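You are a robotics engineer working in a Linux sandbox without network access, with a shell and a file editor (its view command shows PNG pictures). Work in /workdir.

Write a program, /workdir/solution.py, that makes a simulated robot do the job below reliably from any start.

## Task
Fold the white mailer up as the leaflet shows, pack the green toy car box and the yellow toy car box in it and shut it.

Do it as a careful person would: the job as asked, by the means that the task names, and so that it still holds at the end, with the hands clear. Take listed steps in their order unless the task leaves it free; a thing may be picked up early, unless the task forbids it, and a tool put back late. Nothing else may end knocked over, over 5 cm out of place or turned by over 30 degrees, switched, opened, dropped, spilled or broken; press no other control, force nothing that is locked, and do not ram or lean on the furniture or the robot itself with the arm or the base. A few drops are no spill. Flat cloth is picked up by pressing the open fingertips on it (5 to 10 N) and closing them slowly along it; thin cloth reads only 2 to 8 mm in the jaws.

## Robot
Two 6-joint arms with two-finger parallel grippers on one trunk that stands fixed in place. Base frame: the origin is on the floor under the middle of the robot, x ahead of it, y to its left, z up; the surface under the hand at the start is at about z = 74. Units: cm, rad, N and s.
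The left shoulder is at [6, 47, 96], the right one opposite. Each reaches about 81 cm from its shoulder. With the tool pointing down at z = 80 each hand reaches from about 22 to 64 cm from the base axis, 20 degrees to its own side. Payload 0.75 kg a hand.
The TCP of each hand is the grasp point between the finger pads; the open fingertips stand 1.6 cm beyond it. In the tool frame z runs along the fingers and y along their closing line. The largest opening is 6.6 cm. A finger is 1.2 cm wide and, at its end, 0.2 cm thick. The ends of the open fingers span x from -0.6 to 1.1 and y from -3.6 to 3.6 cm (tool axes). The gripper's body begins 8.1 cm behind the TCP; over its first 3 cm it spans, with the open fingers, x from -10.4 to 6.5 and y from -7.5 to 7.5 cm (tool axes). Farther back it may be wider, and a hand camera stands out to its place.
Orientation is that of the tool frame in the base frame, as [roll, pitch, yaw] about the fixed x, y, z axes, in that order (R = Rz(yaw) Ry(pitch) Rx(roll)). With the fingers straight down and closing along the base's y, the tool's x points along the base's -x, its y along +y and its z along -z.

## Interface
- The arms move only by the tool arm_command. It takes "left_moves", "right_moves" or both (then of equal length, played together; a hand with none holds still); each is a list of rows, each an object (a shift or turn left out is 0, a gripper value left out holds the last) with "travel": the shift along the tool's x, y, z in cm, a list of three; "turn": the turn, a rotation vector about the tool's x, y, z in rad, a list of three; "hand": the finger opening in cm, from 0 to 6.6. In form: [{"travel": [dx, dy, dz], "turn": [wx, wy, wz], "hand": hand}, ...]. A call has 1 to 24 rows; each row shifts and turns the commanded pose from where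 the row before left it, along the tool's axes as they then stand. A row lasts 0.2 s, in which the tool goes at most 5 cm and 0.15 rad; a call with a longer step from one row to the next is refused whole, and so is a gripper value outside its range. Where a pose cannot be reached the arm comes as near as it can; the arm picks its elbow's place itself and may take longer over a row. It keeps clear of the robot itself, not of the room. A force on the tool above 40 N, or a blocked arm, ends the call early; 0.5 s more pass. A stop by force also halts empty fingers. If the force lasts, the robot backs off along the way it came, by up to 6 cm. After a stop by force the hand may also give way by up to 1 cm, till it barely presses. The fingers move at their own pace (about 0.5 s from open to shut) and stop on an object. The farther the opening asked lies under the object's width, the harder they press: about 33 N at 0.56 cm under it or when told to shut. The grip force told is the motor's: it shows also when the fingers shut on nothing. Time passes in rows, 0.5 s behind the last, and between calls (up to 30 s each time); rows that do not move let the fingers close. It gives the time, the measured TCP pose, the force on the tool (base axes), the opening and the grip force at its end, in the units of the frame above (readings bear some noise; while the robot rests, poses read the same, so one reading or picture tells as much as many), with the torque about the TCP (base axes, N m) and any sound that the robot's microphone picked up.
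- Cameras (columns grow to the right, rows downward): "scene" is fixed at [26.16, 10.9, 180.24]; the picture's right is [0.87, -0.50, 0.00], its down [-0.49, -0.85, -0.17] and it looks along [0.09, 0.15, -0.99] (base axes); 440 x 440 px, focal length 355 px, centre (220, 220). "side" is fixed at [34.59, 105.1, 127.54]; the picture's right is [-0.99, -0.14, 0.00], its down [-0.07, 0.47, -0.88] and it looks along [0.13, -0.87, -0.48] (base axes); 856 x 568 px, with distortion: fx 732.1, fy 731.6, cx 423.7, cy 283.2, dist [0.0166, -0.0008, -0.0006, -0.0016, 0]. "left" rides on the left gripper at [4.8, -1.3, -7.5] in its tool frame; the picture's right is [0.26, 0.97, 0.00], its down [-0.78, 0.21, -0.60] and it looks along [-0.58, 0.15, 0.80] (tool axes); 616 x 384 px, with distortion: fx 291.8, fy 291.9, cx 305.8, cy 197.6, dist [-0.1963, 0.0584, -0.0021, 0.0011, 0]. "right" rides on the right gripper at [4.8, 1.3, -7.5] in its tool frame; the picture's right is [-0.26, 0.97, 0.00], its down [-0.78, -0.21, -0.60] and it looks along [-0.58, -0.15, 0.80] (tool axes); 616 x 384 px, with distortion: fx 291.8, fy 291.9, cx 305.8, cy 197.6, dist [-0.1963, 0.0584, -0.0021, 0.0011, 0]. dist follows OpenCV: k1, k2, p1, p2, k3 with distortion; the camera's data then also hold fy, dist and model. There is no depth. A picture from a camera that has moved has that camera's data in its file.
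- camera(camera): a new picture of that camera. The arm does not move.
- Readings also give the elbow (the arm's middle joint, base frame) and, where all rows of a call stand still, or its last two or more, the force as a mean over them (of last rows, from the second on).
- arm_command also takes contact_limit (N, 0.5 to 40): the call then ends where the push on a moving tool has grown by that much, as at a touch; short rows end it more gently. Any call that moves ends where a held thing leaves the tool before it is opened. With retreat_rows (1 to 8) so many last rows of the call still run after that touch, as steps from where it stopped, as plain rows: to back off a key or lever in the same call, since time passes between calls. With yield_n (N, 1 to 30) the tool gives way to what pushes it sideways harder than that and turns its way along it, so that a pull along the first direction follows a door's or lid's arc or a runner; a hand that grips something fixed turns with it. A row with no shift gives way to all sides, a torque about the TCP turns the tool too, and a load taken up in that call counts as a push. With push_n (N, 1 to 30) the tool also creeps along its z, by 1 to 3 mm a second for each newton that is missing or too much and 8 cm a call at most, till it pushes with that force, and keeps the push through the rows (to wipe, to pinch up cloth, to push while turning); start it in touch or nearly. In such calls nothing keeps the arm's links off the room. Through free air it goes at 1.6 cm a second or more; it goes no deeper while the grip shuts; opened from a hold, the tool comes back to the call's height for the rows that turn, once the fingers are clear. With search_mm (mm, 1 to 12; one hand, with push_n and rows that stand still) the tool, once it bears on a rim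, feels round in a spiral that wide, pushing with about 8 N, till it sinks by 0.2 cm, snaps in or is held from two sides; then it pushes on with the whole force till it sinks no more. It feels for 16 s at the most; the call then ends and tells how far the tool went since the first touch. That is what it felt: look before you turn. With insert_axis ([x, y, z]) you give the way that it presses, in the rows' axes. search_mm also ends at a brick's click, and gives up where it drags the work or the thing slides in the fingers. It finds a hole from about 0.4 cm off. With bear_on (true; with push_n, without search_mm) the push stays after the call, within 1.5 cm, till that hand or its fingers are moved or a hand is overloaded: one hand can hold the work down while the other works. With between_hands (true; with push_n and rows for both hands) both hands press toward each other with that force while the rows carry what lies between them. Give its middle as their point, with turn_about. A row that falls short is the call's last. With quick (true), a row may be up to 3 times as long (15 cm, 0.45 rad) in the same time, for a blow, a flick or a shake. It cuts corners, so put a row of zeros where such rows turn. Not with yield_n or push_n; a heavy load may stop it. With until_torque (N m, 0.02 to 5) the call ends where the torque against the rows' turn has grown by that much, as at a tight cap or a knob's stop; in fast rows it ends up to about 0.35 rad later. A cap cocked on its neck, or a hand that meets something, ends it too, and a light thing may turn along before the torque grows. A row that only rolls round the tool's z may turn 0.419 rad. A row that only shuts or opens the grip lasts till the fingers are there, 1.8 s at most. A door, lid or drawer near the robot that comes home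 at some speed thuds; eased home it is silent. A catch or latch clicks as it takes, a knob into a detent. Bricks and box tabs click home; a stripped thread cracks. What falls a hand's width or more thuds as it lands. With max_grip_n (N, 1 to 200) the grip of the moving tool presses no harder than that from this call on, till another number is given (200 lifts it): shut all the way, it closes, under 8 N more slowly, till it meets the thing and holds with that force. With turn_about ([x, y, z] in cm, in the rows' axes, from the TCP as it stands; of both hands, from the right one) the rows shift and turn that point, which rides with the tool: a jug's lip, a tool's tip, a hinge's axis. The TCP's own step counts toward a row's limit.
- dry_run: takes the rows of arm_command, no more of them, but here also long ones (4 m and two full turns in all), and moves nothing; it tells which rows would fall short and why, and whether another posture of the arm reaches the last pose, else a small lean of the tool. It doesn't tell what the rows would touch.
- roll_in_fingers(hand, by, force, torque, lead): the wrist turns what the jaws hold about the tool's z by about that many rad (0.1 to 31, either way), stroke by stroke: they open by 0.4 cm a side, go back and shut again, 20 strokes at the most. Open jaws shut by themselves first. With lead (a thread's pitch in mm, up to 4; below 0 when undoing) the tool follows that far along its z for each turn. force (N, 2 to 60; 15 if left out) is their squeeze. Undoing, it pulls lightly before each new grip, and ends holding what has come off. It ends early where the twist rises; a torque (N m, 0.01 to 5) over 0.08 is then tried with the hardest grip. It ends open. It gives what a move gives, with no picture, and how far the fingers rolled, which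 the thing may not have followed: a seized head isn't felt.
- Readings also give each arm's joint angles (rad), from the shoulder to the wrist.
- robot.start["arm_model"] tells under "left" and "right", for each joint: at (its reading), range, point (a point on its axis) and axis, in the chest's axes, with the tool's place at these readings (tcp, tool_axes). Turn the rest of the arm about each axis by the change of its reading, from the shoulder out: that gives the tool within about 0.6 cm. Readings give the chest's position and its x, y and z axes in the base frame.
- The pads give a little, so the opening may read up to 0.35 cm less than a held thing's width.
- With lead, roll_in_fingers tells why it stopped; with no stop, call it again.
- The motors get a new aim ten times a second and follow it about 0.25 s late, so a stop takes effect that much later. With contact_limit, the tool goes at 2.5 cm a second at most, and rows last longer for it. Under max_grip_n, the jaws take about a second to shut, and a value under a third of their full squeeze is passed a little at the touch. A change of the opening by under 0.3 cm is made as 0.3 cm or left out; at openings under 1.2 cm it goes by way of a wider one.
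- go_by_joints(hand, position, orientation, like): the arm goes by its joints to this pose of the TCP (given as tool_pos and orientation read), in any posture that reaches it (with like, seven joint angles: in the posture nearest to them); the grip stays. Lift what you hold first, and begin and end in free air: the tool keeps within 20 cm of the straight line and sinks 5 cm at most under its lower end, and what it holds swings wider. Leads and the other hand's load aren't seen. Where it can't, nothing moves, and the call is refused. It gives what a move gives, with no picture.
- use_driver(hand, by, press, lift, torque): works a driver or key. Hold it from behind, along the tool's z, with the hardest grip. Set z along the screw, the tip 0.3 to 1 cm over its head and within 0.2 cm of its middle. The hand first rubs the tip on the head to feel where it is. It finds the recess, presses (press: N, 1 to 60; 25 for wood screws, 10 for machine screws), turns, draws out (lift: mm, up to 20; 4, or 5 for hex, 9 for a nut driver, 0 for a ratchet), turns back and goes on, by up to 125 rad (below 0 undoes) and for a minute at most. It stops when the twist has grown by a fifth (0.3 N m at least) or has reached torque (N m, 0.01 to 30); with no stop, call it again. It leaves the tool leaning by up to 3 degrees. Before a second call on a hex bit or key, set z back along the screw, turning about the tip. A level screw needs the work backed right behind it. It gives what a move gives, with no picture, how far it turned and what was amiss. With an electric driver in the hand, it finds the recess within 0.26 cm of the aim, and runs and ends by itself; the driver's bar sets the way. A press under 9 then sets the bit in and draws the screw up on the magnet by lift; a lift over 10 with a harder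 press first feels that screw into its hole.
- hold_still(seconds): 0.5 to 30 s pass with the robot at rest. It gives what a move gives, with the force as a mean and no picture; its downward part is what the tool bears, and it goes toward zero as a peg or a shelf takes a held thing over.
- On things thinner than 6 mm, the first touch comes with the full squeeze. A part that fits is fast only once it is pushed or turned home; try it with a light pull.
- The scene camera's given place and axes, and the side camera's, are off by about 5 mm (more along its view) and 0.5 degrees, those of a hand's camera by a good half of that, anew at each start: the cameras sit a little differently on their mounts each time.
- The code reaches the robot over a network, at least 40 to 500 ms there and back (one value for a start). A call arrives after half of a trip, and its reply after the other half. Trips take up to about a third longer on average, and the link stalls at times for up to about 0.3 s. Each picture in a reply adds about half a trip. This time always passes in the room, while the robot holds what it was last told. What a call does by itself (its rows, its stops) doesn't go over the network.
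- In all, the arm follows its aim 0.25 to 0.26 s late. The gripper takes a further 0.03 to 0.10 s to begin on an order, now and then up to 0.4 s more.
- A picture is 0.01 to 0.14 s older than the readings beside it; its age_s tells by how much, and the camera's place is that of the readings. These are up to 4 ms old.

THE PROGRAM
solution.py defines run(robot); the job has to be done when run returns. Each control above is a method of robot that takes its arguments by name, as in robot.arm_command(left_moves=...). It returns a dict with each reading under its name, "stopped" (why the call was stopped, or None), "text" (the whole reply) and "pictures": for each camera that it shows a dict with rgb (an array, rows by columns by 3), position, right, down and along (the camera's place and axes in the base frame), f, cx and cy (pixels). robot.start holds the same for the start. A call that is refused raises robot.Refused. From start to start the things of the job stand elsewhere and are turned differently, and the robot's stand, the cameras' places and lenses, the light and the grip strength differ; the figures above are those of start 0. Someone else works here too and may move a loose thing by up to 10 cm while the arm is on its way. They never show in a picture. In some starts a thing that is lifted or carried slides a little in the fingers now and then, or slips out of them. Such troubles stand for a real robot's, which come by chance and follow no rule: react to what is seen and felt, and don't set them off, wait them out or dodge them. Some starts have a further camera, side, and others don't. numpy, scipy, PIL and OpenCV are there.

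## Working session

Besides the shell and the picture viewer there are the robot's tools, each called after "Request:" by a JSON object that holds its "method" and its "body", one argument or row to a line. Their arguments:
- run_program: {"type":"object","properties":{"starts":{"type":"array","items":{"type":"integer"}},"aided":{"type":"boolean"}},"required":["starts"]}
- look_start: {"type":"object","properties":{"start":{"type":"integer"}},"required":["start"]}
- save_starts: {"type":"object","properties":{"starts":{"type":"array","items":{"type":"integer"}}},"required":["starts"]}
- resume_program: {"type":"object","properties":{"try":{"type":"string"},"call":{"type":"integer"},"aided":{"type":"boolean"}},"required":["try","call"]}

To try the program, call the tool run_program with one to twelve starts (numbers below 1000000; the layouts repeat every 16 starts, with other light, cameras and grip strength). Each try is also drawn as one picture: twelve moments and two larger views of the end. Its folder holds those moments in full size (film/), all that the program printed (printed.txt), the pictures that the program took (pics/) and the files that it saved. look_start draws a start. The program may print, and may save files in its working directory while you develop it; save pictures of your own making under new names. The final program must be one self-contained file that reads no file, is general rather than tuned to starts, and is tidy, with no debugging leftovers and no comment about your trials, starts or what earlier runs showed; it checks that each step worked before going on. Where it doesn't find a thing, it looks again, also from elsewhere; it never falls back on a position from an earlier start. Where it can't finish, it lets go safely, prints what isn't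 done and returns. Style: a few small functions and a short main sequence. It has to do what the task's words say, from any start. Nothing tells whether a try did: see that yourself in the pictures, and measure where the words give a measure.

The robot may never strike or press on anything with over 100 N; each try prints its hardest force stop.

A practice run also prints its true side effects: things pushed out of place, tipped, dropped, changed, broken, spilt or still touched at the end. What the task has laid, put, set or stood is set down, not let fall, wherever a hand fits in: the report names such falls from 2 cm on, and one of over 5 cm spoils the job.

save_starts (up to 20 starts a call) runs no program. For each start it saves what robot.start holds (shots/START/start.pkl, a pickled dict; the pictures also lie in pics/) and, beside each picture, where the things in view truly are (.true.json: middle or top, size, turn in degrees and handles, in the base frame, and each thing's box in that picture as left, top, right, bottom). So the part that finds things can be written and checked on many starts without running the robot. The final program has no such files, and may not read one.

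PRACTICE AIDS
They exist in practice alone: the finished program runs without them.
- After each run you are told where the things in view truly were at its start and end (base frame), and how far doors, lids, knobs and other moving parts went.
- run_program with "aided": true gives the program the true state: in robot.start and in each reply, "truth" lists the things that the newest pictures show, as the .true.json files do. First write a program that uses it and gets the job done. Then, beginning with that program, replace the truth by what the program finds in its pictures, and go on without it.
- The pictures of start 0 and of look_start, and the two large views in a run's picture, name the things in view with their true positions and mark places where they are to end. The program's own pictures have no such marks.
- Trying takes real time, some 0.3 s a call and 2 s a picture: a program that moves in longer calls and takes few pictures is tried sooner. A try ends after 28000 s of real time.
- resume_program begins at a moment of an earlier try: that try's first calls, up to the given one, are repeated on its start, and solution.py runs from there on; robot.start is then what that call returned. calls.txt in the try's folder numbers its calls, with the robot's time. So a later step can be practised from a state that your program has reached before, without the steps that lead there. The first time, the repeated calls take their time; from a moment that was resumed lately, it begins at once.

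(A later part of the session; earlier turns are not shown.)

```bash
cd /workdir && cat src/c_sight.py src/d_mailer.py
```

```text
# ---------------------------------------------------------------- seeing

NAMES = list(PANELS)
FREE_TABLE = (17.5, 65.0), (-45.0, 66.0)
CELL = 0.05


def on_free_table(points):
    low, high = np.transpose(FREE_TABLE)
    return ((points[..., :2] > low) & (points[..., :2] < high)).all(-1)


def pattern_cells(points):
    return np.clip((np.asarray(points)[..., :2] + 30) / CELL, 0, 1199)


def pattern_map():
    """The number of the panel at each place of the flat blank."""
    cells = np.full((1200, 1200), -1, np.int16)
    for index, panel in enumerate(PANELS.values()):
        cv2.fillPoly(cells, [pattern_cells(panel.outline).astype(np.int32)], index)
    return cells


def pattern_edges(step=0.45):
    """Points along each panel's outline: the panel's number, the point and the outward direction."""
    rows = []
    for index, panel in enumerate(PANELS.values()):
        outline = np.array(panel.outline)
        sense = np.sign(cv2.contourArea(outline.astype(np.float32), True))
        for a, b in zip(outline, np.roll(outline, -1, axis=0)):
            count, (du, dv) = max(1, round(np.linalg.norm(b - a) / step)), sense * unit(b - a)
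            rows += [[index, *(a + (b - a) * (k + 0.5) / count), CARD / 2, dv, -du, 0] for k in range(count)]
    rows = np.array(rows)
    return rows[:, 0].astype(int), rows[:, 1:4], rows[:, 4:]


PATTERN = pattern_map()
EDGE_PANEL, EDGE_POINT, EDGE_OUT = pattern_edges()


class Shape:
    """The mailer's panels in the room."""

    def __init__(self, frame, folds):
        placed = place_panels(folds).values()
        self.R = np.array([frame.axes @ R for R, _ in placed])
        self.shift = frame([shift for _, shift in placed])

    def world(self, panel, points):
        return np.einsum("...ij,...j->...i", self.R[panel], points) + self.shift[panel]

    def outlines(self):
        return [self.world(k, np.insert(panel.outline, 2, CARD / 2, axis=1)) for k, panel in enumerate(PANELS.values())]

    def cast(self, eye, points):
        """The first panel on the ray from the eye through each point (-1: none), and how far beyond the point."""
        start = np.einsum("kji,kj->ki", self.R, eye - self.shift)
        rays = np.einsum("kji,nj->nki", self.R, points - eye)
        share = (np.where(start[:, 2] > CARD / 2, CARD, 0) - start[:, 2]) / (rays[..., 2] + 1e-9)
        cells = pattern_cells(start + share[..., None] * rays).astype(int)
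        share[(PATTERN[cells[..., 1], cells[..., 0]] != np.arange(len(NAMES))) | (share < 0)] = 99
        first = share.min(1)
        return np.where(first < 99, share.argmin(1), -1), (first - 1) * np.linalg.norm(points - eye, axis=1)


class View:
    """A picture with the camera's axes (columns of R) and place; parts of the robot are masked out."""

    def __init__(self, picture, R, eye, hulls=()):
        self.R, self.eye = R, eye
        self.focal = np.array([picture["f"], picture.get("fy", picture["f"])])
        self.centre, self.dist = np.array([picture["cx"], picture["cy"]]), picture.get("dist", np.zeros(5))
        self.rgb = gaussian_filter(np.asarray(picture["rgb"], np.float32), (0.7, 0.7, 0)) + 4
        self.pale = np.minimum(self.rgb[..., 2] / self.rgb[..., 0], 1.1)          # wood is warm, card is not
        self.light = np.log(self.rgb.mean(2))
        self.hidden = np.zeros(self.pale.shape, np.uint8)
        for hull in hulls:
            self.hide(hull)

    def hide(self, corners):
        between = np.linspace(corners[:, None], corners[None], 12).reshape(-1, 3)
        between = between[self.ahead(between, 0.3)]
        if len(between) > 2:
            outline = cv2.convexHull(np.clip(self.project(between), -3000, 3000).astype(np.int32))
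            cv2.fillPoly(self.hidden, [outline], 1)
            cv2.polylines(self.hidden, [outline], True, 1, 12)

    def ahead(self, points, cosine=0.45):
        return (points - self.eye) @ self.R[:, 2] > cosine * np.linalg.norm(points - self.eye, axis=-1)

    def nudged(self, nudge):
        return spin(nudge[:3]) @ self.R, self.eye + nudge[3:]

    def project(self, points, nudge=None):
        R, eye = (self.R, self.eye) if nudge is None else self.nudged(nudge)
        local = (points - eye) @ R
        x, y = np.moveaxis(local[..., :2] / np.maximum(local[..., 2:], 1e-3), -1, 0)
        (k1, k2, p1, p2, k3), r2 = self.dist, x * x + y * y
        gain = 1 + r2 * (k1 + r2 * (k2 + r2 * k3))
        bent = [x * gain + 2 * p1 * x * y + p2 * (r2 + 2 * x * x), y * gain + p1 * (r2 + 2 * y * y) + 2 * p2 * x * y]
        return np.stack(bent, -1) * self.focal + self.centre

    def sample(self, layer, pixels, outside=np.nan):
        return map_coordinates(layer, [pixels[..., 1], pixels[..., 0]], np.float32, order=1, cval=outside)

    def on_plane(self, points, height=TABLE):
        """Where the rays through the points meet a level plane."""
        drop = np.maximum(self.eye[2] - points[..., 2:], 1e-3)
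        return self.eye + (points - self.eye) * (self.eye[2] - height) / drop

    def edges(self, shape):
        """The mailer's edges in this view: panel, point on it, pixel, normal there and whether wood is behind."""
        panel, flat, out = EDGE_PANEL, EDGE_POINT, EDGE_OUT
        sight = self.eye - shape.world(panel, flat)
        sight /= np.linalg.norm(sight, axis=1, keepdims=True)
        facing = (sight * shape.R[panel, :, 2]).sum(1)
        flat = flat + np.sign(facing)[:, None] * CARD / 2 * Z
        at, inside = shape.world(panel, flat), shape.world(panel, flat - 0.2 * out)
        across = np.cross(shape.world(panel, flat + np.cross(out, Z)) - at, sight)
        across *= (np.sign(((at - inside) * across).sum(1)) / np.linalg.norm(across, axis=1))[:, None]
        pixel = self.project(at)
        tangent = self.project(shape.world(panel, flat + 0.02 * np.cross(out, Z))) - pixel
        normal = tangent[:, ::-1] * [1, -1] / (np.linalg.norm(tangent, axis=1, keepdims=True) + 1e-9)
        normal *= np.sign(((self.project(at + 0.02 * across) - pixel) * normal).sum(1, keepdims=True))
        beside, gap = shape.cast(self.eye, at + 0.55 * across)
        flush = (beside >= 0) & (np.abs((shape.R[beside, :, 2] * shape.R[panel, :, 2]).sum(1)) > 0.9) & (gap < 2.5)
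        wood = (beside < 0) & on_free_table(self.on_plane(at + across))
        covered = (shape.cast(self.eye, inside)[1] <= -0.15) | (self.sample(self.hidden, pixel, 1) != 0)
        seen = self.ahead(at) & ~flush & ~covered
        return panel[seen], flat[seen], pixel[seen], normal[seen], wood[seen]

    def contrast(self, pixel, normal, wood, offsets):
        """How much like an edge of card it looks at these offsets along the normals, from 0 to about 1."""
        line = pixel[:, None] + offsets[:, None] * normal[:, None]
        step = lambda layer: self.sample(layer, line - normal[:, None]) - self.sample(layer, line + normal[:, None])
        strength = np.where(wood[:, None], step(self.pale) / 0.16, np.abs(step(self.light)) / 0.22)
        return np.nan_to_num(strength) * (self.sample(self.hidden, line, 1) == 0)

    def match(self, shape, reach):
        """Edges of the mailer with the pixel where each is found, within `reach` pixels."""
        panel, flat, pixel, normal, wood = self.edges(shape)
        offsets = np.arange(-reach - 0.5, reach + 0.6, 0.5)
        strength = self.contrast(pixel, normal, wood, offsets)
        peaks = (strength[:, 1:-1] >= strength[:, :-2]) & (strength[:, 1:-1] > strength[:, 2:])
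        best = (np.minimum(strength[:, 1:-1], 1) * peaks * (1 - 0.4 * np.abs(offsets[1:-1]) / reach)).argmax(1)
        a, b, c = (strength[np.arange(len(best)), best + k] for k in range(3))
        offset = offsets[best + 1] + 0.25 * np.clip((a - c) / np.minimum(a - 2 * b + c, -1e-6), -1, 1)
        found = (b > 0.35) & peaks.any(1)
        weight = np.where(wood, 1.0, 0.5)
        return [array[found] for array in (panel, flat, pixel + offset[:, None] * normal, normal, weight)]

    def score(self, shape):
        """For each point of the mailer's edges about +0.5 if it is there and -0.5 if not, and its pixel."""
        _, _, pixel, normal, wood = self.edges(shape)
        strength = np.clip(self.contrast(pixel, normal, wood, np.linspace(-1.5, 1.5, 5)).max(1), 0, 1)
        return np.where(wood, strength - 0.45, 0.7 * (strength - 0.4)), pixel

    def evidence(self, shape):
        """The sum of the scores, in which points that crowd together share one vote."""
        score, pixel = self.score(shape)
        return (score / np.exp(-cdist(pixel, pixel, "sqeuclidean") / 6).sum(1)).sum()


def fit(views, slacks, place, folds, flaps, reaches, place_slack=5.0):
    """Adjust the mailer's place, the angles of `flaps` and the cameras' poses until the edges agree with the views.

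    Slacks tell how far each may be off (cameras: degrees, cm); gives the place and the folds.
    """
    slack = np.r_[[place_slack] * 3, [10.0] * len(flaps), np.ravel([[np.radians(a)] * 3 + [b] * 3 for a, b in slacks])]

    def unpack(z):
        x = np.zeros(len(slack))
        x[slack > 0] = z * slack[slack > 0]
        bent = {name: folds.get(name, 0.0) + change for name, change in zip(flaps, x[3:])}
        return place + x[:3], {**folds, **bent}, x[3 + len(flaps):].reshape(-1, 6)

    def errors(z, matches, scale):
        moved, bent, nudges = unpack(z)
        shape = Shape(Frame(*moved), bent)
        rows = [weight * np.arctan(((view.project(shape.world(panel, flat), nudge) - pixel) * normal).sum(1) / scale)
                for view, nudge, (panel, flat, pixel, normal, weight) in zip(views, nudges, matches)]
        return np.r_[np.concatenate(rows), z]

    z, poses = np.zeros((slack > 0).sum()), [(view.R, view.eye) for view in views]
    for reach in reaches:
        moved, bent, nudges = unpack(z)
        matches = []
        for view, nudge, pose in zip(views, nudges, poses):
            view.R, view.eye = view.nudged(nudge)
            matches.append(view.match(Shape(Frame(*moved), bent), reach))
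            view.R, view.eye = pose
        z = least_squares(errors, z, args=(matches, max(1.0, reach / 2.5)), max_nfev=8).x
    place, folds, nudges = unpack(z)
    for view, nudge in zip(views, nudges):
        view.R, view.eye = view.nudged(nudge)
    return place, folds


def table_map(view, layers, cell, height=TABLE):
    """Layers of the view as they lie over the free table, rows along x; what is not seen is nan."""
    x, y = (np.arange(low, high, cell) for low, high in FREE_TABLE)
    points = np.stack([*np.meshgrid(x, y, indexing="ij"), np.full((len(x), len(y)), height)], -1)
    pixels = view.project(points)
    seen = view.ahead(points) & (view.sample(view.hidden, pixels, 1) == 0)
    return np.array([np.where(seen, view.sample(layer, pixels), np.nan) for layer in layers])


def search(view, place, folds, yaws, cell=0.4):
    """The place on the table where the mailer's silhouette best covers what is pale."""
    pale = table_map(view, [view.pale], cell)[0]
    wood = np.nanmedian(pale)
    card = np.nan_to_num(np.clip((pale - wood) / 0.13 - 1.2, -1, 1))
    half, found = round(34 / cell), []
    card = np.pad(card, half).astype(np.float32)
    for yaw in yaws:
        mask = np.zeros((2 * half + 1,) * 2, np.uint8)
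        for outline in Shape(Frame(*place[:2], yaw), folds).outlines():
            cells = (view.on_plane(outline)[:, :2] - place[:2]) / cell + half
            cv2.fillPoly(mask, [np.round(cells[:, ::-1]).astype(np.int32)], 1)
        template = 2.0 * mask - cv2.dilate(mask, np.ones((9, 9), np.uint8))
        _, best, _, (column, row) = cv2.minMaxLoc(cv2.matchTemplate(card, template.astype(np.float32), cv2.TM_CCORR))
        found.append((best, FREE_TABLE[0][0] + row * cell, FREE_TABLE[1][0] + column * cell, yaw))
    return np.array(max(found)[1:])


CAR, COLOURS = np.array([8.5, 4.0, 1.8]), ("green", "yellow")


def paint_map(view, colour, cell, height):
    """Where that car box's paint shows, judged against the wood's own hue, and where nothing is seen."""
    red, green, blue = np.moveaxis(np.log(view.rgb + 12), 2, 0)
    hues = green - red, green - blue
    table = table_map(view, hues, 0.5)
    warm = table[1] - table[0] > 0.2
    wood = np.median(table[:, warm], axis=1) if warm.sum() > 400 else np.array([-0.17, 0.27])
    greener, yellower = table_map(view, hues, cell, height) - wood[:, None, None]
    if colour == "green":
        return (greener > 0.33) & (yellower > -0.3), np.isnan(greener)
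    return (yellower > 0.22) & (greener > -0.04) & (greener < 0.25), np.isnan(greener)


def paint_inside(view, colour, frame, cell=0.12):
    """The area of that car box's paint within the mailer's walls."""
    height = TABLE + CARD + CAR[2]
    points = np.argwhere(paint_map(view, colour, cell, height)[0]) * cell + np.array(FREE_TABLE)[:, 0]
    return (np.abs(frame.local(np.insert(points, 2, height, axis=1))[:, :2]) < [7.5, 4.6]).all(1).sum() * cell ** 2


def find_car(view, colour, floor=0.0, cell=0.12):
    """Place (x, y, yaw of its length) of a toy car box that lies `floor` above the table, or None."""
    height, square = TABLE + floor + CAR[2], lambda size: np.ones((size, size), np.uint8)
    paint, unseen = (mask.astype(np.uint8) for mask in paint_map(view, colour, cell, height))
    paint, unseen = cv2.morphologyEx(paint, cv2.MORPH_OPEN, square(2)), cv2.dilate(unseen, square(5), borderValue=1)
    _, blobs, stats, _ = cv2.connectedComponentsWithStats(cv2.dilate(paint, square(23)))
    ways, found = np.array([turn(Z, a)[:2, 0] for a in range(0, 360, 10)]), []
    for blob in np.flatnonzero(stats[1:, cv2.CC_STAT_AREA] * cell ** 2 > 22) + 1:
        cells = np.argwhere((blobs == blob) & (paint > 0))
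        points = cells * cell + np.array(FREE_TABLE)[:, 0]
        reach, middle = (points @ ways.T).max(0), points.mean(0)
        free = unseen[tuple(cells[(points @ ways.T).argmax(0)].T)] == 0

        def errors(place):
            corners = view.on_plane(Frame(*place)(CUBE * CAR / 2 + (floor + CAR[2] / 2) * Z), height)
            beyond = (corners[:, :2] @ ways.T).max(0) - reach
            return np.where(free, beyond, np.minimum(beyond, 0))

        if free.mean() > 0.45:
            best = min((least_squares(errors, [*middle, yaw], x_scale=[1, 1, 10], loss="soft_l1", f_scale=0.15)
                        for yaw in (0, 60, 120)), key=lambda result: result.cost)
            pixel = np.linalg.norm([*middle, height] - view.eye) / view.focal[0]
            if on_free_table(best.x):
                found.append((np.abs(best.fun[free]).mean() / (0.3 + 2.8 * pixel), list(best.x)))
    return np.array(min(found)[1]) if found and min(found)[0] < 1 else None


WORK = np.array([37.2, 5.0, -90.0])                     # where both arms reach all of the mailer
STANDING = WORK + [1.3, 0, 0], [1.8, 1.5, 4]            # the same with its walls up, and how far it may be off
SHUTTING = np.array([37.2, 2.0, -90.0])                 # nearer to the right arm, which shuts the lid
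LOOSE = [name for name in NAMES[1:] if "top" not in name and "inner" not in name]


class Mailer:
    """Where the mailer lies, how far each of its flaps is folded and what is in it, as last seen."""

    def __init__(self, rig):
        self.rig, self.place, self.folds, self.contents = rig, WORK, {}, set()

    @property
    def frame(self):
        return Frame(*self.place)

    @property
    def shape(self):
        return Shape(self.frame, self.folds)

    def locate(self):
        """Search the whole table for the flat blank, with the hands out of the way."""
        for u in (31, 36, 26):
            stand_clear(self.rig, u)
            view = self.rig.look()
            place = search(view, self.place, self.folds, np.arange(-270, 90, 4))
            self.place, _ = fit([view], [(0.1, 0.7)], place, self.folds, [], (6, 3, 2))
            score, _ = view.score(self.shape)
            if len(score) > 150 and score.mean() > 0.2:
                self.rig.scene_pose = view.R, view.eye
                return
        raise Failure("the mailer was not found")

    def track(self, view):
        """The place that best explains a scene view: the last one, adjusted, or one found by a search."""
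        found = self.place
        for _ in range(2):
            found = search(view, found, self.folds, found[2] + np.arange(-36, 37, 4))
        near, far = (fit([view], [(0, 0)], start, self.folds, [], (7, 4, 2))[0] for start in (self.place, found))
        return far if self.evidence([view], far, self.folds) > self.evidence([view], near, self.folds) + 4 else near

    @staticmethod
    def evidence(views, place, folds):
        return sum(view.evidence(Shape(Frame(*place), folds)) for view in views)

    def confirm(self):
        """Make sure, before a hand comes down, that the mailer still lies where it was."""
        view = self.rig.look()
        place = self.track(view)
        better = self.evidence([view], place, self.folds) > self.evidence([view], self.place, self.folds) + 4
        if better and (np.abs(place - self.place) > [1, 1, 4]).any():
            raise Failure("the mailer has moved")

    def inspect(self, expected=None, *scans):
        """Look at the mailer from above and, with the hands' cameras, from both sides."""
        rig = self.rig
        beside = {arm: Frame(*WORK, arm.side).pose([23, 0.5, 12], down(20), X, OPEN) for arm in rig.arms}
        rig.travel(beside, clear=9, exact=False)
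        self.measure([rig.look(arm) for arm in (None, *rig.arms)], expected or {}, scans)

    def measure(self, views, expected, scans):
        """Fit the place and the folds to views, the scene's first; each scan lists folds to be tried."""
        before, evidence = self.folds, lambda folds: self.evidence(views, self.place, folds)
        self.folds = max({**before, **expected}, before, key=evidence)
        self.place = self.track(views[0])
        self.folds = {**before, **expected}
        for scan in scans:
            self.folds = max(({**self.folds, **folds} for folds in scan), key=evidence)
        slacks, flaps = [(0, 0)] + [(0.4, 0.15)] * (len(views) - 1), [name for name in LOOSE if name in self.folds]
        self.place, self.folds = fit(views, slacks, self.place, self.folds, flaps, (4, 3, 2))

    def angle(self, name):
        return self.folds.get(name, 0.0)

    def lies_at(self, place, slack):
        return bool((np.abs(self.place - place) < slack).all())


def stand_clear(rig, u=31, cameras=(Y, -Y)):
    """Both hands go to the sides, high up, with the least turn of the wrist."""
    def aside(arm):
        poses = [Frame(*WORK, arm.side).pose([u, 6, 24], down(18, -90), camera, OPEN) for camera in cameras]
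        return min(poses, key=lambda pose: np.abs(arm.joints_for(pose, POSTURE) - arm.aimed).max())

    rig.swing({arm: aside(arm) for arm in rig.arms})


# ---------------------------------------------------------------- calibration

SURVEY = [  # fingertips, fingers and camera of the poses from which a hand sees the flat blank
    ([11, -3, 13], down(8), -Y),
    ([13, 3, 13], down(20), X),
    ([20, 0, 13], down(68, -10), Z),
    ([10, 6, 14], down(42), -X),
    ([10, 7, 12], down(18, -40), Y),
    ([12, 8, 9], down(50, -8), Y),
    ([11, -3, 7], down(48, 5), -Y),
    ([13, -6, 10], down(22, -95), X - 0.5 * Y),
]


def sight_blank(view, place):
    """Find the pose of a hand's camera from the flat blank; False if the blank is not made out."""
    shape = Shape(Frame(*place), {})
    _, _, pixel, normal, wood = view.edges(shape)
    shifts = np.mgrid[-56:57:4, -56:57:4].reshape(2, -1).T
    pale = np.where(view.hidden > 0, np.nan, view.pale)
    probe = lambda k: view.sample(pale, shifts[:, None] + (pixel + k * normal)[wood])
    right, below = shifts[sum(np.nansum(np.clip(probe(-k) - probe(k), -0.2, 0.2), 1) for k in (4, 9, 15)).argmax()]
    view.R = view.R @ spin(np.array([below, -right, 0]) / view.focal[0] / 1.1)
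    fit([view], [(8, 4)], place, {}, [], (18, 12, 8, 5, 3, 2), place_slack=0)
    score, _ = view.score(shape)
    return (score > 0).sum() > 70 and score.mean() > 0.12


def adjust(rig, sightings):
    """Fit the errors of the joint readings, of the cameras' mounts and of the scene camera to the sightings."""
    pivot = np.array([37, 10, TABLE])
    slack = np.r_[np.tile(np.r_[np.radians([3.0] * 6 + [0.35] * 3), [0.3] * 3], 2), np.radians(0.6), 1.2, 1.2, 0.05]

    def errors(z):
        x, rows = z * slack, []
        for arm, own in zip(rig.arms, x[:24].reshape(2, 12)):
            arm.offset, arm.mount = own[:6], own[6:]
        twist = spin(x[24] * Z)
        for arm, q, seen_axes, seen_place in sightings:
            (axes, place), tip = arm.lens(q), arm.true_pose(q).tip
            swing = twist @ seen_axes @ axes.T
            seen_tip = pivot + twist @ (seen_place - pivot) + x[25:] + swing @ (tip - place)
            rows += [(seen_tip - tip) / 0.1, rotvec(swing) / 0.005]
        return np.r_[np.arcsinh(np.ravel(rows) / 2) * 2, z]

    z = least_squares(errors, np.zeros(len(slack))).x
    errors(z)
    x = z * slack
    moved = lambda R, p: (spin(x[24] * Z) @ R, pivot + spin(x[24] * Z) @ (p - pivot) + x[25:])
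    rig.scene_pose = moved(*rig.scene_pose)
    sightings[:] = [(arm, q, *moved(R, p)) for arm, q, R, p in sightings]


def calibrate(rig, mailer, poses, sightings):
    """Look at the blank with both hands from these poses; sightings count only if it has stayed in place."""
    for _ in range(3):
        place, new = mailer.place, []
        frame = Frame(WORK[0], np.clip(place[1], 5, 10), WORK[2])
        for pose in poses:
            rig.swing({arm: frame.seen_by(arm).pose(*pose, OPEN) for arm in rig.arms})
            views = {arm: rig.look(arm) for arm in rig.arms}
            new += [(arm, arm.q, view.R, view.eye) for arm, view in views.items() if sight_blank(view, place)]
        mailer.locate()
        if np.abs(mailer.place - place).max() < 0.4 and all(sum(row[0] is arm for row in new) > 1 for arm in rig.arms):
            sightings += new
            adjust(rig, sightings)
            return mailer.locate()
    raise Failure("the hands' cameras did not make out the mailer")


# ---------------------------------------------------------------- bringing the blank to the middle

def drag_blank(mailer, goal, push=16.0):
    """Slide the mailer toward a place with shut fingers pressed on it: one hand fetches it, two turn it."""
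    rig, place = mailer.rig, mailer.place
    if mailer.angle("back wall") < 20 and (abs(place[1] - goal[1]) > 6 or place[0] > 39):
        spots, goal = {rig.left if place[1] > goal[1] - 4 else rig.right: 0}, [36, goal[1], place[2]]
    else:
        spots = dict.fromkeys(rig.arms, 12.5)
    ways = {}
    for arm, u in spots.items():
        work = Frame(*WORK, arm.side)
        tips = np.array([Frame(*stage, arm.side)([u, 0, CARD]) for stage in np.linspace(place, goal, 8)])
        R = aim(work.axes @ down(25), -work.axes[:, 1])
        forces = [push * (0.38 * unit(step) - Z) for step in np.gradient(tips, axis=0)]
        ways[arm] = [Pose(tip, R, 0.0, force) for tip, force in zip(tips, forces)]
    rig.travel({arm: Pose(way[0].tip + 1.5 * Z, way[0].R, 0.0) for arm, way in ways.items()}, clear=8)
    rig.move({arm: way[0]._replace(force=-push * Z) for arm, way in ways.items()}, speed=2)
    rig.move(ways, speed=6)
    rig.move({arm: [Pose(arm.now.tip + rise * Z, arm.now.R) for rise in (0, 6)] for arm in ways})
```

```bash
cd /workdir && cat src/g_lid.py src/h_main.py
```

```text
# ---------------------------------------------------------------- shutting

LID = Crease(np.array([0, 5.4, 6.24]), Z, -Y, 15.4)


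def fold_wing(mailer, arm, other, angle=160):
    """Sweep a wing in while the other hand holds the lid."""
    rig, side = mailer.rig, mailer.frame.seen_by(arm)
    wing = Crease(np.array([7.7, 5.4, 11.8]), X, -Y, 9.5)
    at = lambda point, a, force=None: side.pose(point, down(70, ramp(a, [0, 150], [20, -22])), Z, force=force)
    path = [at(wing.point(a, 4.2, 0.35), a, wing.resistance(a, 4.2)) for a in steps(-25, angle, 15)]
    rig.travel({arm: at([19, 10, 13], 0)}, clear=12)
    take_lid(mailer, other)
    rig.move({arm: [at(wing.point(-30, 5), 0)] + path}, speed=6)
    rig.insist(arm, path[-1])
    rig.move({arm: path[-2:-8:-1] + [at([16, 0, 12], 80)]}, speed=8)


def tuck_crease(lid):
    return Crease(LID.point(lid, 10.4), LID.along(lid), LID.along(lid + 90), 14.5)


class Backstop(Holder):
    """A fingertip behind the back wall, so that the mailer cannot slide away."""

    def __init__(self, mailer, arm):
        self.rig, self.frame, self.arm = mailer.rig, mailer.frame, arm
        self.pose = self.at(0, 6.0)._replace(force=np.zeros(3))
        self.rig.travel({arm: self.at(13, 10, 6)}, clear=8, before_descent=mailer.confirm)
        self.rig.move({arm: [self.at(3, 8, 6), self.at(0, 6.5)]}, speed=8)
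        self.rig.settle({arm: self.pose})

    def at(self, u, v, w=4.6):
        return self.frame.seen_by(self.arm).pose([u, v, w], down(55, 30), Z - 0.3 * Y)

    def leave(self):
        self.rig.move({self.arm: [self.at(2, 8, 6), self.at(15, 11, 6)]})


def crease_tuck(rig, arm, stop, angle=104):
    """Take the tuck flap by its side and bend it forward."""
    side = stop.frame.seen_by(arm)

    def at(t, u=5.6, grip=None, force=None):
        flap = tuck_crease(t / 8)
        fingers = -np.sin(1.25) * X - np.cos(1.25) * flap.along(t)
        return side.pose(flap.point(t, 3.0) + u * X, fingers, flap.along(t), grip, None, force)

    rig.travel({arm: at(0, 12, 4)}, clear=17)
    rig.move({arm: [at(0), at(0, grip=1.5)]}, speed=6)
    rig.grip(arm, 0)
    stop.against(arm, [at(t, force=t / 80 * Y - 2 * Z) for t in steps(0, angle)], speed=6)
    if not 0.08 < arm.width < 0.6:
        raise Failure("the tuck flap is not between the jaws")
    stop.against(arm, [at(t) for t in steps(angle, 58)], speed=6)
    rig.grip(arm, 2.5)
    rig.move({arm: at(58, 13)})


def shut_lid(rig, arm, stop, lid, tuck):
    """One fingertip folds the tuck flap on, the other backs the lid; together they lead it behind the front wall."""
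    side = stop.frame.seen_by(arm)

    def jaws(point, tilt, grip, force=None, finger=-Y):
        fingers = turn(X, tilt) @ down(ramp(point[2], [9, 13.5, 18], [5, 28, 45]))
        return side.pose(point + 0.5 * X, fingers, X, grip, finger, force)

    def pushing(lid, tuck, grip, tilt):
        flap = tuck_crease(lid)
        return jaws(flap.point(tuck, 4, 0.35), tilt, grip, flap.resistance(tuck, 4))

    def astride(lid, tuck, reach=3.6):
        a, b = tuck_crease(lid).point(tuck, reach, 0.2), LID.point(lid, 6.6, 0.2)
        tilt = np.degrees(np.arctan2(b[2] - a[2], b[1] - a[1]))
        force = 2.5 * LID.along(lid + tuck + 90) + ramp(lid, [35, 60], [2, 5]) * LID.along(lid + 90)
        return jaws(a, tilt, np.linalg.norm(a - b), force)

    def pressing(lid, tilt, push=5, grip=5.2):
        return jaws(LID.point(lid, 6.6, 0.2), tilt, grip, push * LID.along(lid + 90), Y)

    later = lambda upright, half_shut: ramp(lid, [3, 55], [upright, half_shut])
    over, tilt = tuck_crease(lid).point(tuck, 4, later(1.5, 2.5)), later(0, 14)
    rig.travel({arm: jaws(over + 12 * X, tilt, OPEN)}, clear=17)
    rig.move({arm: jaws(over, tilt, OPEN)})
    path = [pushing(lid + 1, tuck + 2, OPEN, tilt), pushing(later(14, 59), 68, OPEN, tilt),
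            pushing(later(17, 54), 85, OPEN, tilt - 3), pushing(later(18, 46), 98, 5.8, tilt - 6)]
    path += [astride(a, ramp(a, [24, 45], [110, 120]), ramp(a, [22, 56], [3.9, 3.4])) for a in steps(later(14, 38), 58)]
    stop.against(arm, path, speed=8)
    stop.against(arm, [astride(64, 116, 3.1), astride(71, 108, 2.7)], speed=3)
    stop.against(arm, [pressing(74, 20, grip=4.8), pressing(77, 8), pressing(83, -5), pressing(90, -14)], speed=3)
    rig.move({arm: pressing(90, -14, 12)})
    rig.move({arm: [pressing(90, -14, 2), pressing(60, -10, 0)]}, speed=4)
    rig.move({arm: [jaws(np.array([u, -6.5, 18.5]), 0, OPEN) for u in (0, 15)]}, speed=10)
    stop.leave()


# ---------------------------------------------------------------- the steps

# `act` gets the number of earlier attempts; `check` looks whether the step is done.
Step = namedtuple("Step", "name act check attempts", defaults=(4,))
ENDS = {"front": -1, "back": 1}


def sweep(name, low, high, step):
    return [{name: angle} for angle in range(low, high + 1, step)]


WALLS = sweep("back wall", 51, 99, 3), sweep("front wall", 52, 104, 4)
FRONT_EARS = sweep("left front ear", -48, 24, 6), sweep("right front ear", -48, 24, 6)


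def centre(mailer, place, slack):
    """Bring the mailer back to where the next step can reach it; the lid gives, so it is drawn a little too far."""
    for play in (1, 1, 1.2, 1.5):
        if mailer.lies_at(place, play * np.array(slack)):
            return
        if max(mailer.angle("left outer wall"), mailer.angle("right outer wall")) < 10:
            drag_blank(mailer, place)
        else:
            arm = nearer_arm(mailer.rig, mailer.place + 5 * Y)
            take_lid(mailer, arm)
            leave_lid(mailer, arm, place + np.clip(place - mailer.place, -1, 1) * X)
        mailer.inspect({}, *WALLS if mailer.angle("back wall") >= 50 else ())
    raise Failure("the mailer could not be brought back within reach")


def survey_step(mailer, poses, sightings):
    def act(_):
        mailer.locate()
        calibrate(mailer.rig, mailer, poses, sightings)
        surveyed.append(poses)

    surveyed = []
    return Step("find the mailer and check the arms against it", act, lambda: bool(surveyed), 2)


def parking_step(rig, colour):
    in_the_way = lambda place: abs(place[1] - WORK[1]) < 27

    def act(_):
        place = spot_car(rig, colour)
        if in_the_way(place):
            arm = nearer_arm(rig, place)
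            put_aside(rig, arm, pick_car(rig, arm, colour, place))

    return Step(f"move the {colour} toy car box out of the way", act, lambda: not in_the_way(spot_car(rig, colour)), 6)


def fetching_step(mailer):
    def check():
        mailer.locate()
        return mailer.lies_at(WORK, [0.7, 1.5, 2.5])

    def act(attempt):
        if attempt or not check():
            drag_blank(mailer, WORK)

    return Step("bring the mailer within reach of both arms", act, check, 8)


def wall_step(mailer, end, fold, least, *scans):
    def act(_):
        centre(mailer, WORK + [0.3, 0, 0], [1.3, 2, 4])
        fold(mailer)

    def check():
        mailer.inspect({f"{end} wall": 82}, sweep(f"{end} wall", 0, 105, 3), *scans)
        return mailer.angle(f"{end} wall") > least

    return Step(f"fold the {end} wall up", act, check, 14)


def ears_step(mailer, arm, other):
    ears = {f"{arm.name} {end} ear": sign for end, sign in ENDS.items()}

    def act(_):
        centre(mailer, *STANDING)
        holder = hold_inside(mailer, other)
        for name, end in ears.items():
            if mailer.angle(name) < 78:
                fold_ear(mailer.rig, arm, holder, end)
        holder.leave()

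    def check():
        mailer.inspect(dict.fromkeys(ears, 93), *WALLS, *(sweep(name, -35, 115, 5) for name in ears))
        return min(map(mailer.angle, ears)) >= 78

    return Step(f"fold the {arm.name} ears in", act, check)


def side_shapes(arm, outers, rolls):
    return [dict(zip(side_parts(arm), (outer, roll / 2, roll / 2))) for outer in outers for roll in rolls]


def side_parts(arm):
    return [f"{arm.name} {part}" for part in ("outer wall", "wall top", "inner wall")]


def raising_step(mailer, arm, other):
    def act(attempt):
        centre(mailer, *STANDING)
        holder = hold_inside(mailer, other)
        raise_side(mailer.rig, arm, holder, attempt)
        holder.leave()

    def check():
        raised = side_shapes(arm, [26], [18])[0]
        mailer.inspect(raised, side_shapes(arm, [0], [0]) + side_shapes(arm, range(4, 37, 2), range(10, 27, 4)), *WALLS)
        return mailer.angle(f"{arm.name} outer wall") > 15

    return Step(f"raise the {arm.name} side flap", act, check)


def locking_step(mailer, arm, other):
    rig, parts = mailer.rig, side_parts(arm)

    def act(_):
        centre(mailer, *STANDING)
        holder, side = WallHolder(mailer, other), mailer.frame.seen_by(arm)
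        roll_side(rig, arm, holder, mailer.angle(parts[0]) > 38)
        holder.leave()
        take_lid(mailer, other, look=False)
        press_side(rig, arm, side, close_side(rig, arm, side))
        leave_lid(mailer, other, WORK)

    def check():
        locked = dict.fromkeys(parts, 90)
        mailer.inspect(locked, [locked] + side_shapes(arm, range(15, 76, 10), range(20, 121, 20)), *WALLS)
        return min(map(mailer.angle, parts)) > 80

    return Step(f"fold the {arm.name} side wall up and lock it", act, check)


def packing_step(mailer, colour):
    rig = mailer.rig

    def act(attempt):
        centre(mailer, WORK, [1.3, 1.5, 3])
        if attempt:
            beside = packing_grasp(mailer, rig.left, 17, -2).pose(12, OPEN)
            rig.travel({rig.left: beside}, before_descent=mailer.confirm)
            look_inside(mailer, rig.left)
        if colour not in mailer.contents:
            pack_car(mailer, colour)

    def check():
        mailer.inspect()
        return colour in mailer.contents

    return Step(f"pack the {colour} toy car box", act, check, 7)


def wing_step(mailer, arm, other, place):
    name = f"{arm.name} wing"

    def act(attempt):
        centre(mailer, WORK, [1.5, 1.8, 4])
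        fold_wing(mailer, arm, other, 160 + 3 * attempt)
        leave_lid(mailer, other, place)

    def check():
        mailer.inspect({name: 90}, sweep("lid", -12, 12, 3), sweep(name, 0, 120, 4))
        return mailer.angle(name) > 83

    return Step(f"fold the lid's {name} in", act, check)


def shutting_step(mailer):
    rig = mailer.rig

    def act(_):
        if max(mailer.angle("lid"), mailer.angle("tuck")) < 20:
            centre(mailer, SHUTTING, [1.6, 1.5, 3])
        stop = Backstop(mailer, rig.left)
        if max(mailer.angle("lid"), mailer.angle("tuck")) < 20:
            crease_tuck(rig, rig.right, stop)
            mailer.folds.update(lid=3.0, tuck=52.0)
        shut_lid(rig, rig.right, stop, np.clip(mailer.angle("lid"), 0, 60), np.clip(mailer.angle("tuck"), 35, 66))

    def check():
        mailer.inspect({"lid": 90, "tuck": 90}, sweep("lid", -6, 93, 3), sweep("tuck", 0, 110, 5))
        return mailer.angle("lid") > 84

    return Step("shut the lid", act, check)


def plan_job(mailer):
    """The steps in the leaflet's order."""
    rig, sightings = mailer.rig, []
    left, right = rig.arms
    return [
        survey_step(mailer, SURVEY[1:4], sightings),
        *(parking_step(rig, colour) for colour in COLOURS),
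        fetching_step(mailer),
        survey_step(mailer, SURVEY, sightings),
        wall_step(mailer, "front", fold_front_wall, 79, *FRONT_EARS),
        wall_step(mailer, "back", fold_back_wall, 64, WALLS[1]),
        ears_step(mailer, right, left), ears_step(mailer, left, right),
        raising_step(mailer, right, left), locking_step(mailer, right, left),
        raising_step(mailer, left, right), locking_step(mailer, left, right),
        *(packing_step(mailer, colour) for colour in COLOURS),
        wing_step(mailer, left, right, WORK), wing_step(mailer, right, left, SHUTTING - 0.6 * X),
        shutting_step(mailer),
    ]


def back_off(rig):
    """Let go of whatever the hands hold and draw them back; a toy car box is set down first."""
    for arm in sorted(rig.arms, key=lambda arm: arm.now.tip[2]):
        loaded = holds_car(arm)
        with suppress(Failure):
            if loaded:
                tip, R = arm.now[:2]
                rig.move({arm: Pose(np.r_[tip[:2], TABLE + CAR_HOLD + 0.1], R)}, speed=4)
        with suppress(Failure):
            rig.grip(arm, min(arm.width + 1.5, OPEN) if loaded or arm.width < 0.1 else OPEN)
            tip, R = arm.now[:2]
            rig.move({arm: [Pose(tip - 7 * R[:, 2] + rise * Z, R) for rise in (0.5, 3)]}, speed=8)


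def carry_out(rig, step):
    for attempt in range(step.attempts):
        try:
            step.act(attempt)
        except Failure as trouble:
            print(f"{step.name}: {trouble}")
            back_off(rig)
        if step.check():
            return
    raise Failure(f"no success in {step.attempts} attempts")


def run(robot):
    rig = Rig(robot)
    todo = plan_job(Mailer(rig))
    try:
        while todo:
            carry_out(rig, todo[0])
            todo.pop(0)
        print("The mailer is folded, packed and shut.")
    except Failure as trouble:
        back_off(rig)
        print(f"Stopped: {trouble}. Not done: {'; '.join(step.name for step in todo)}.")
```

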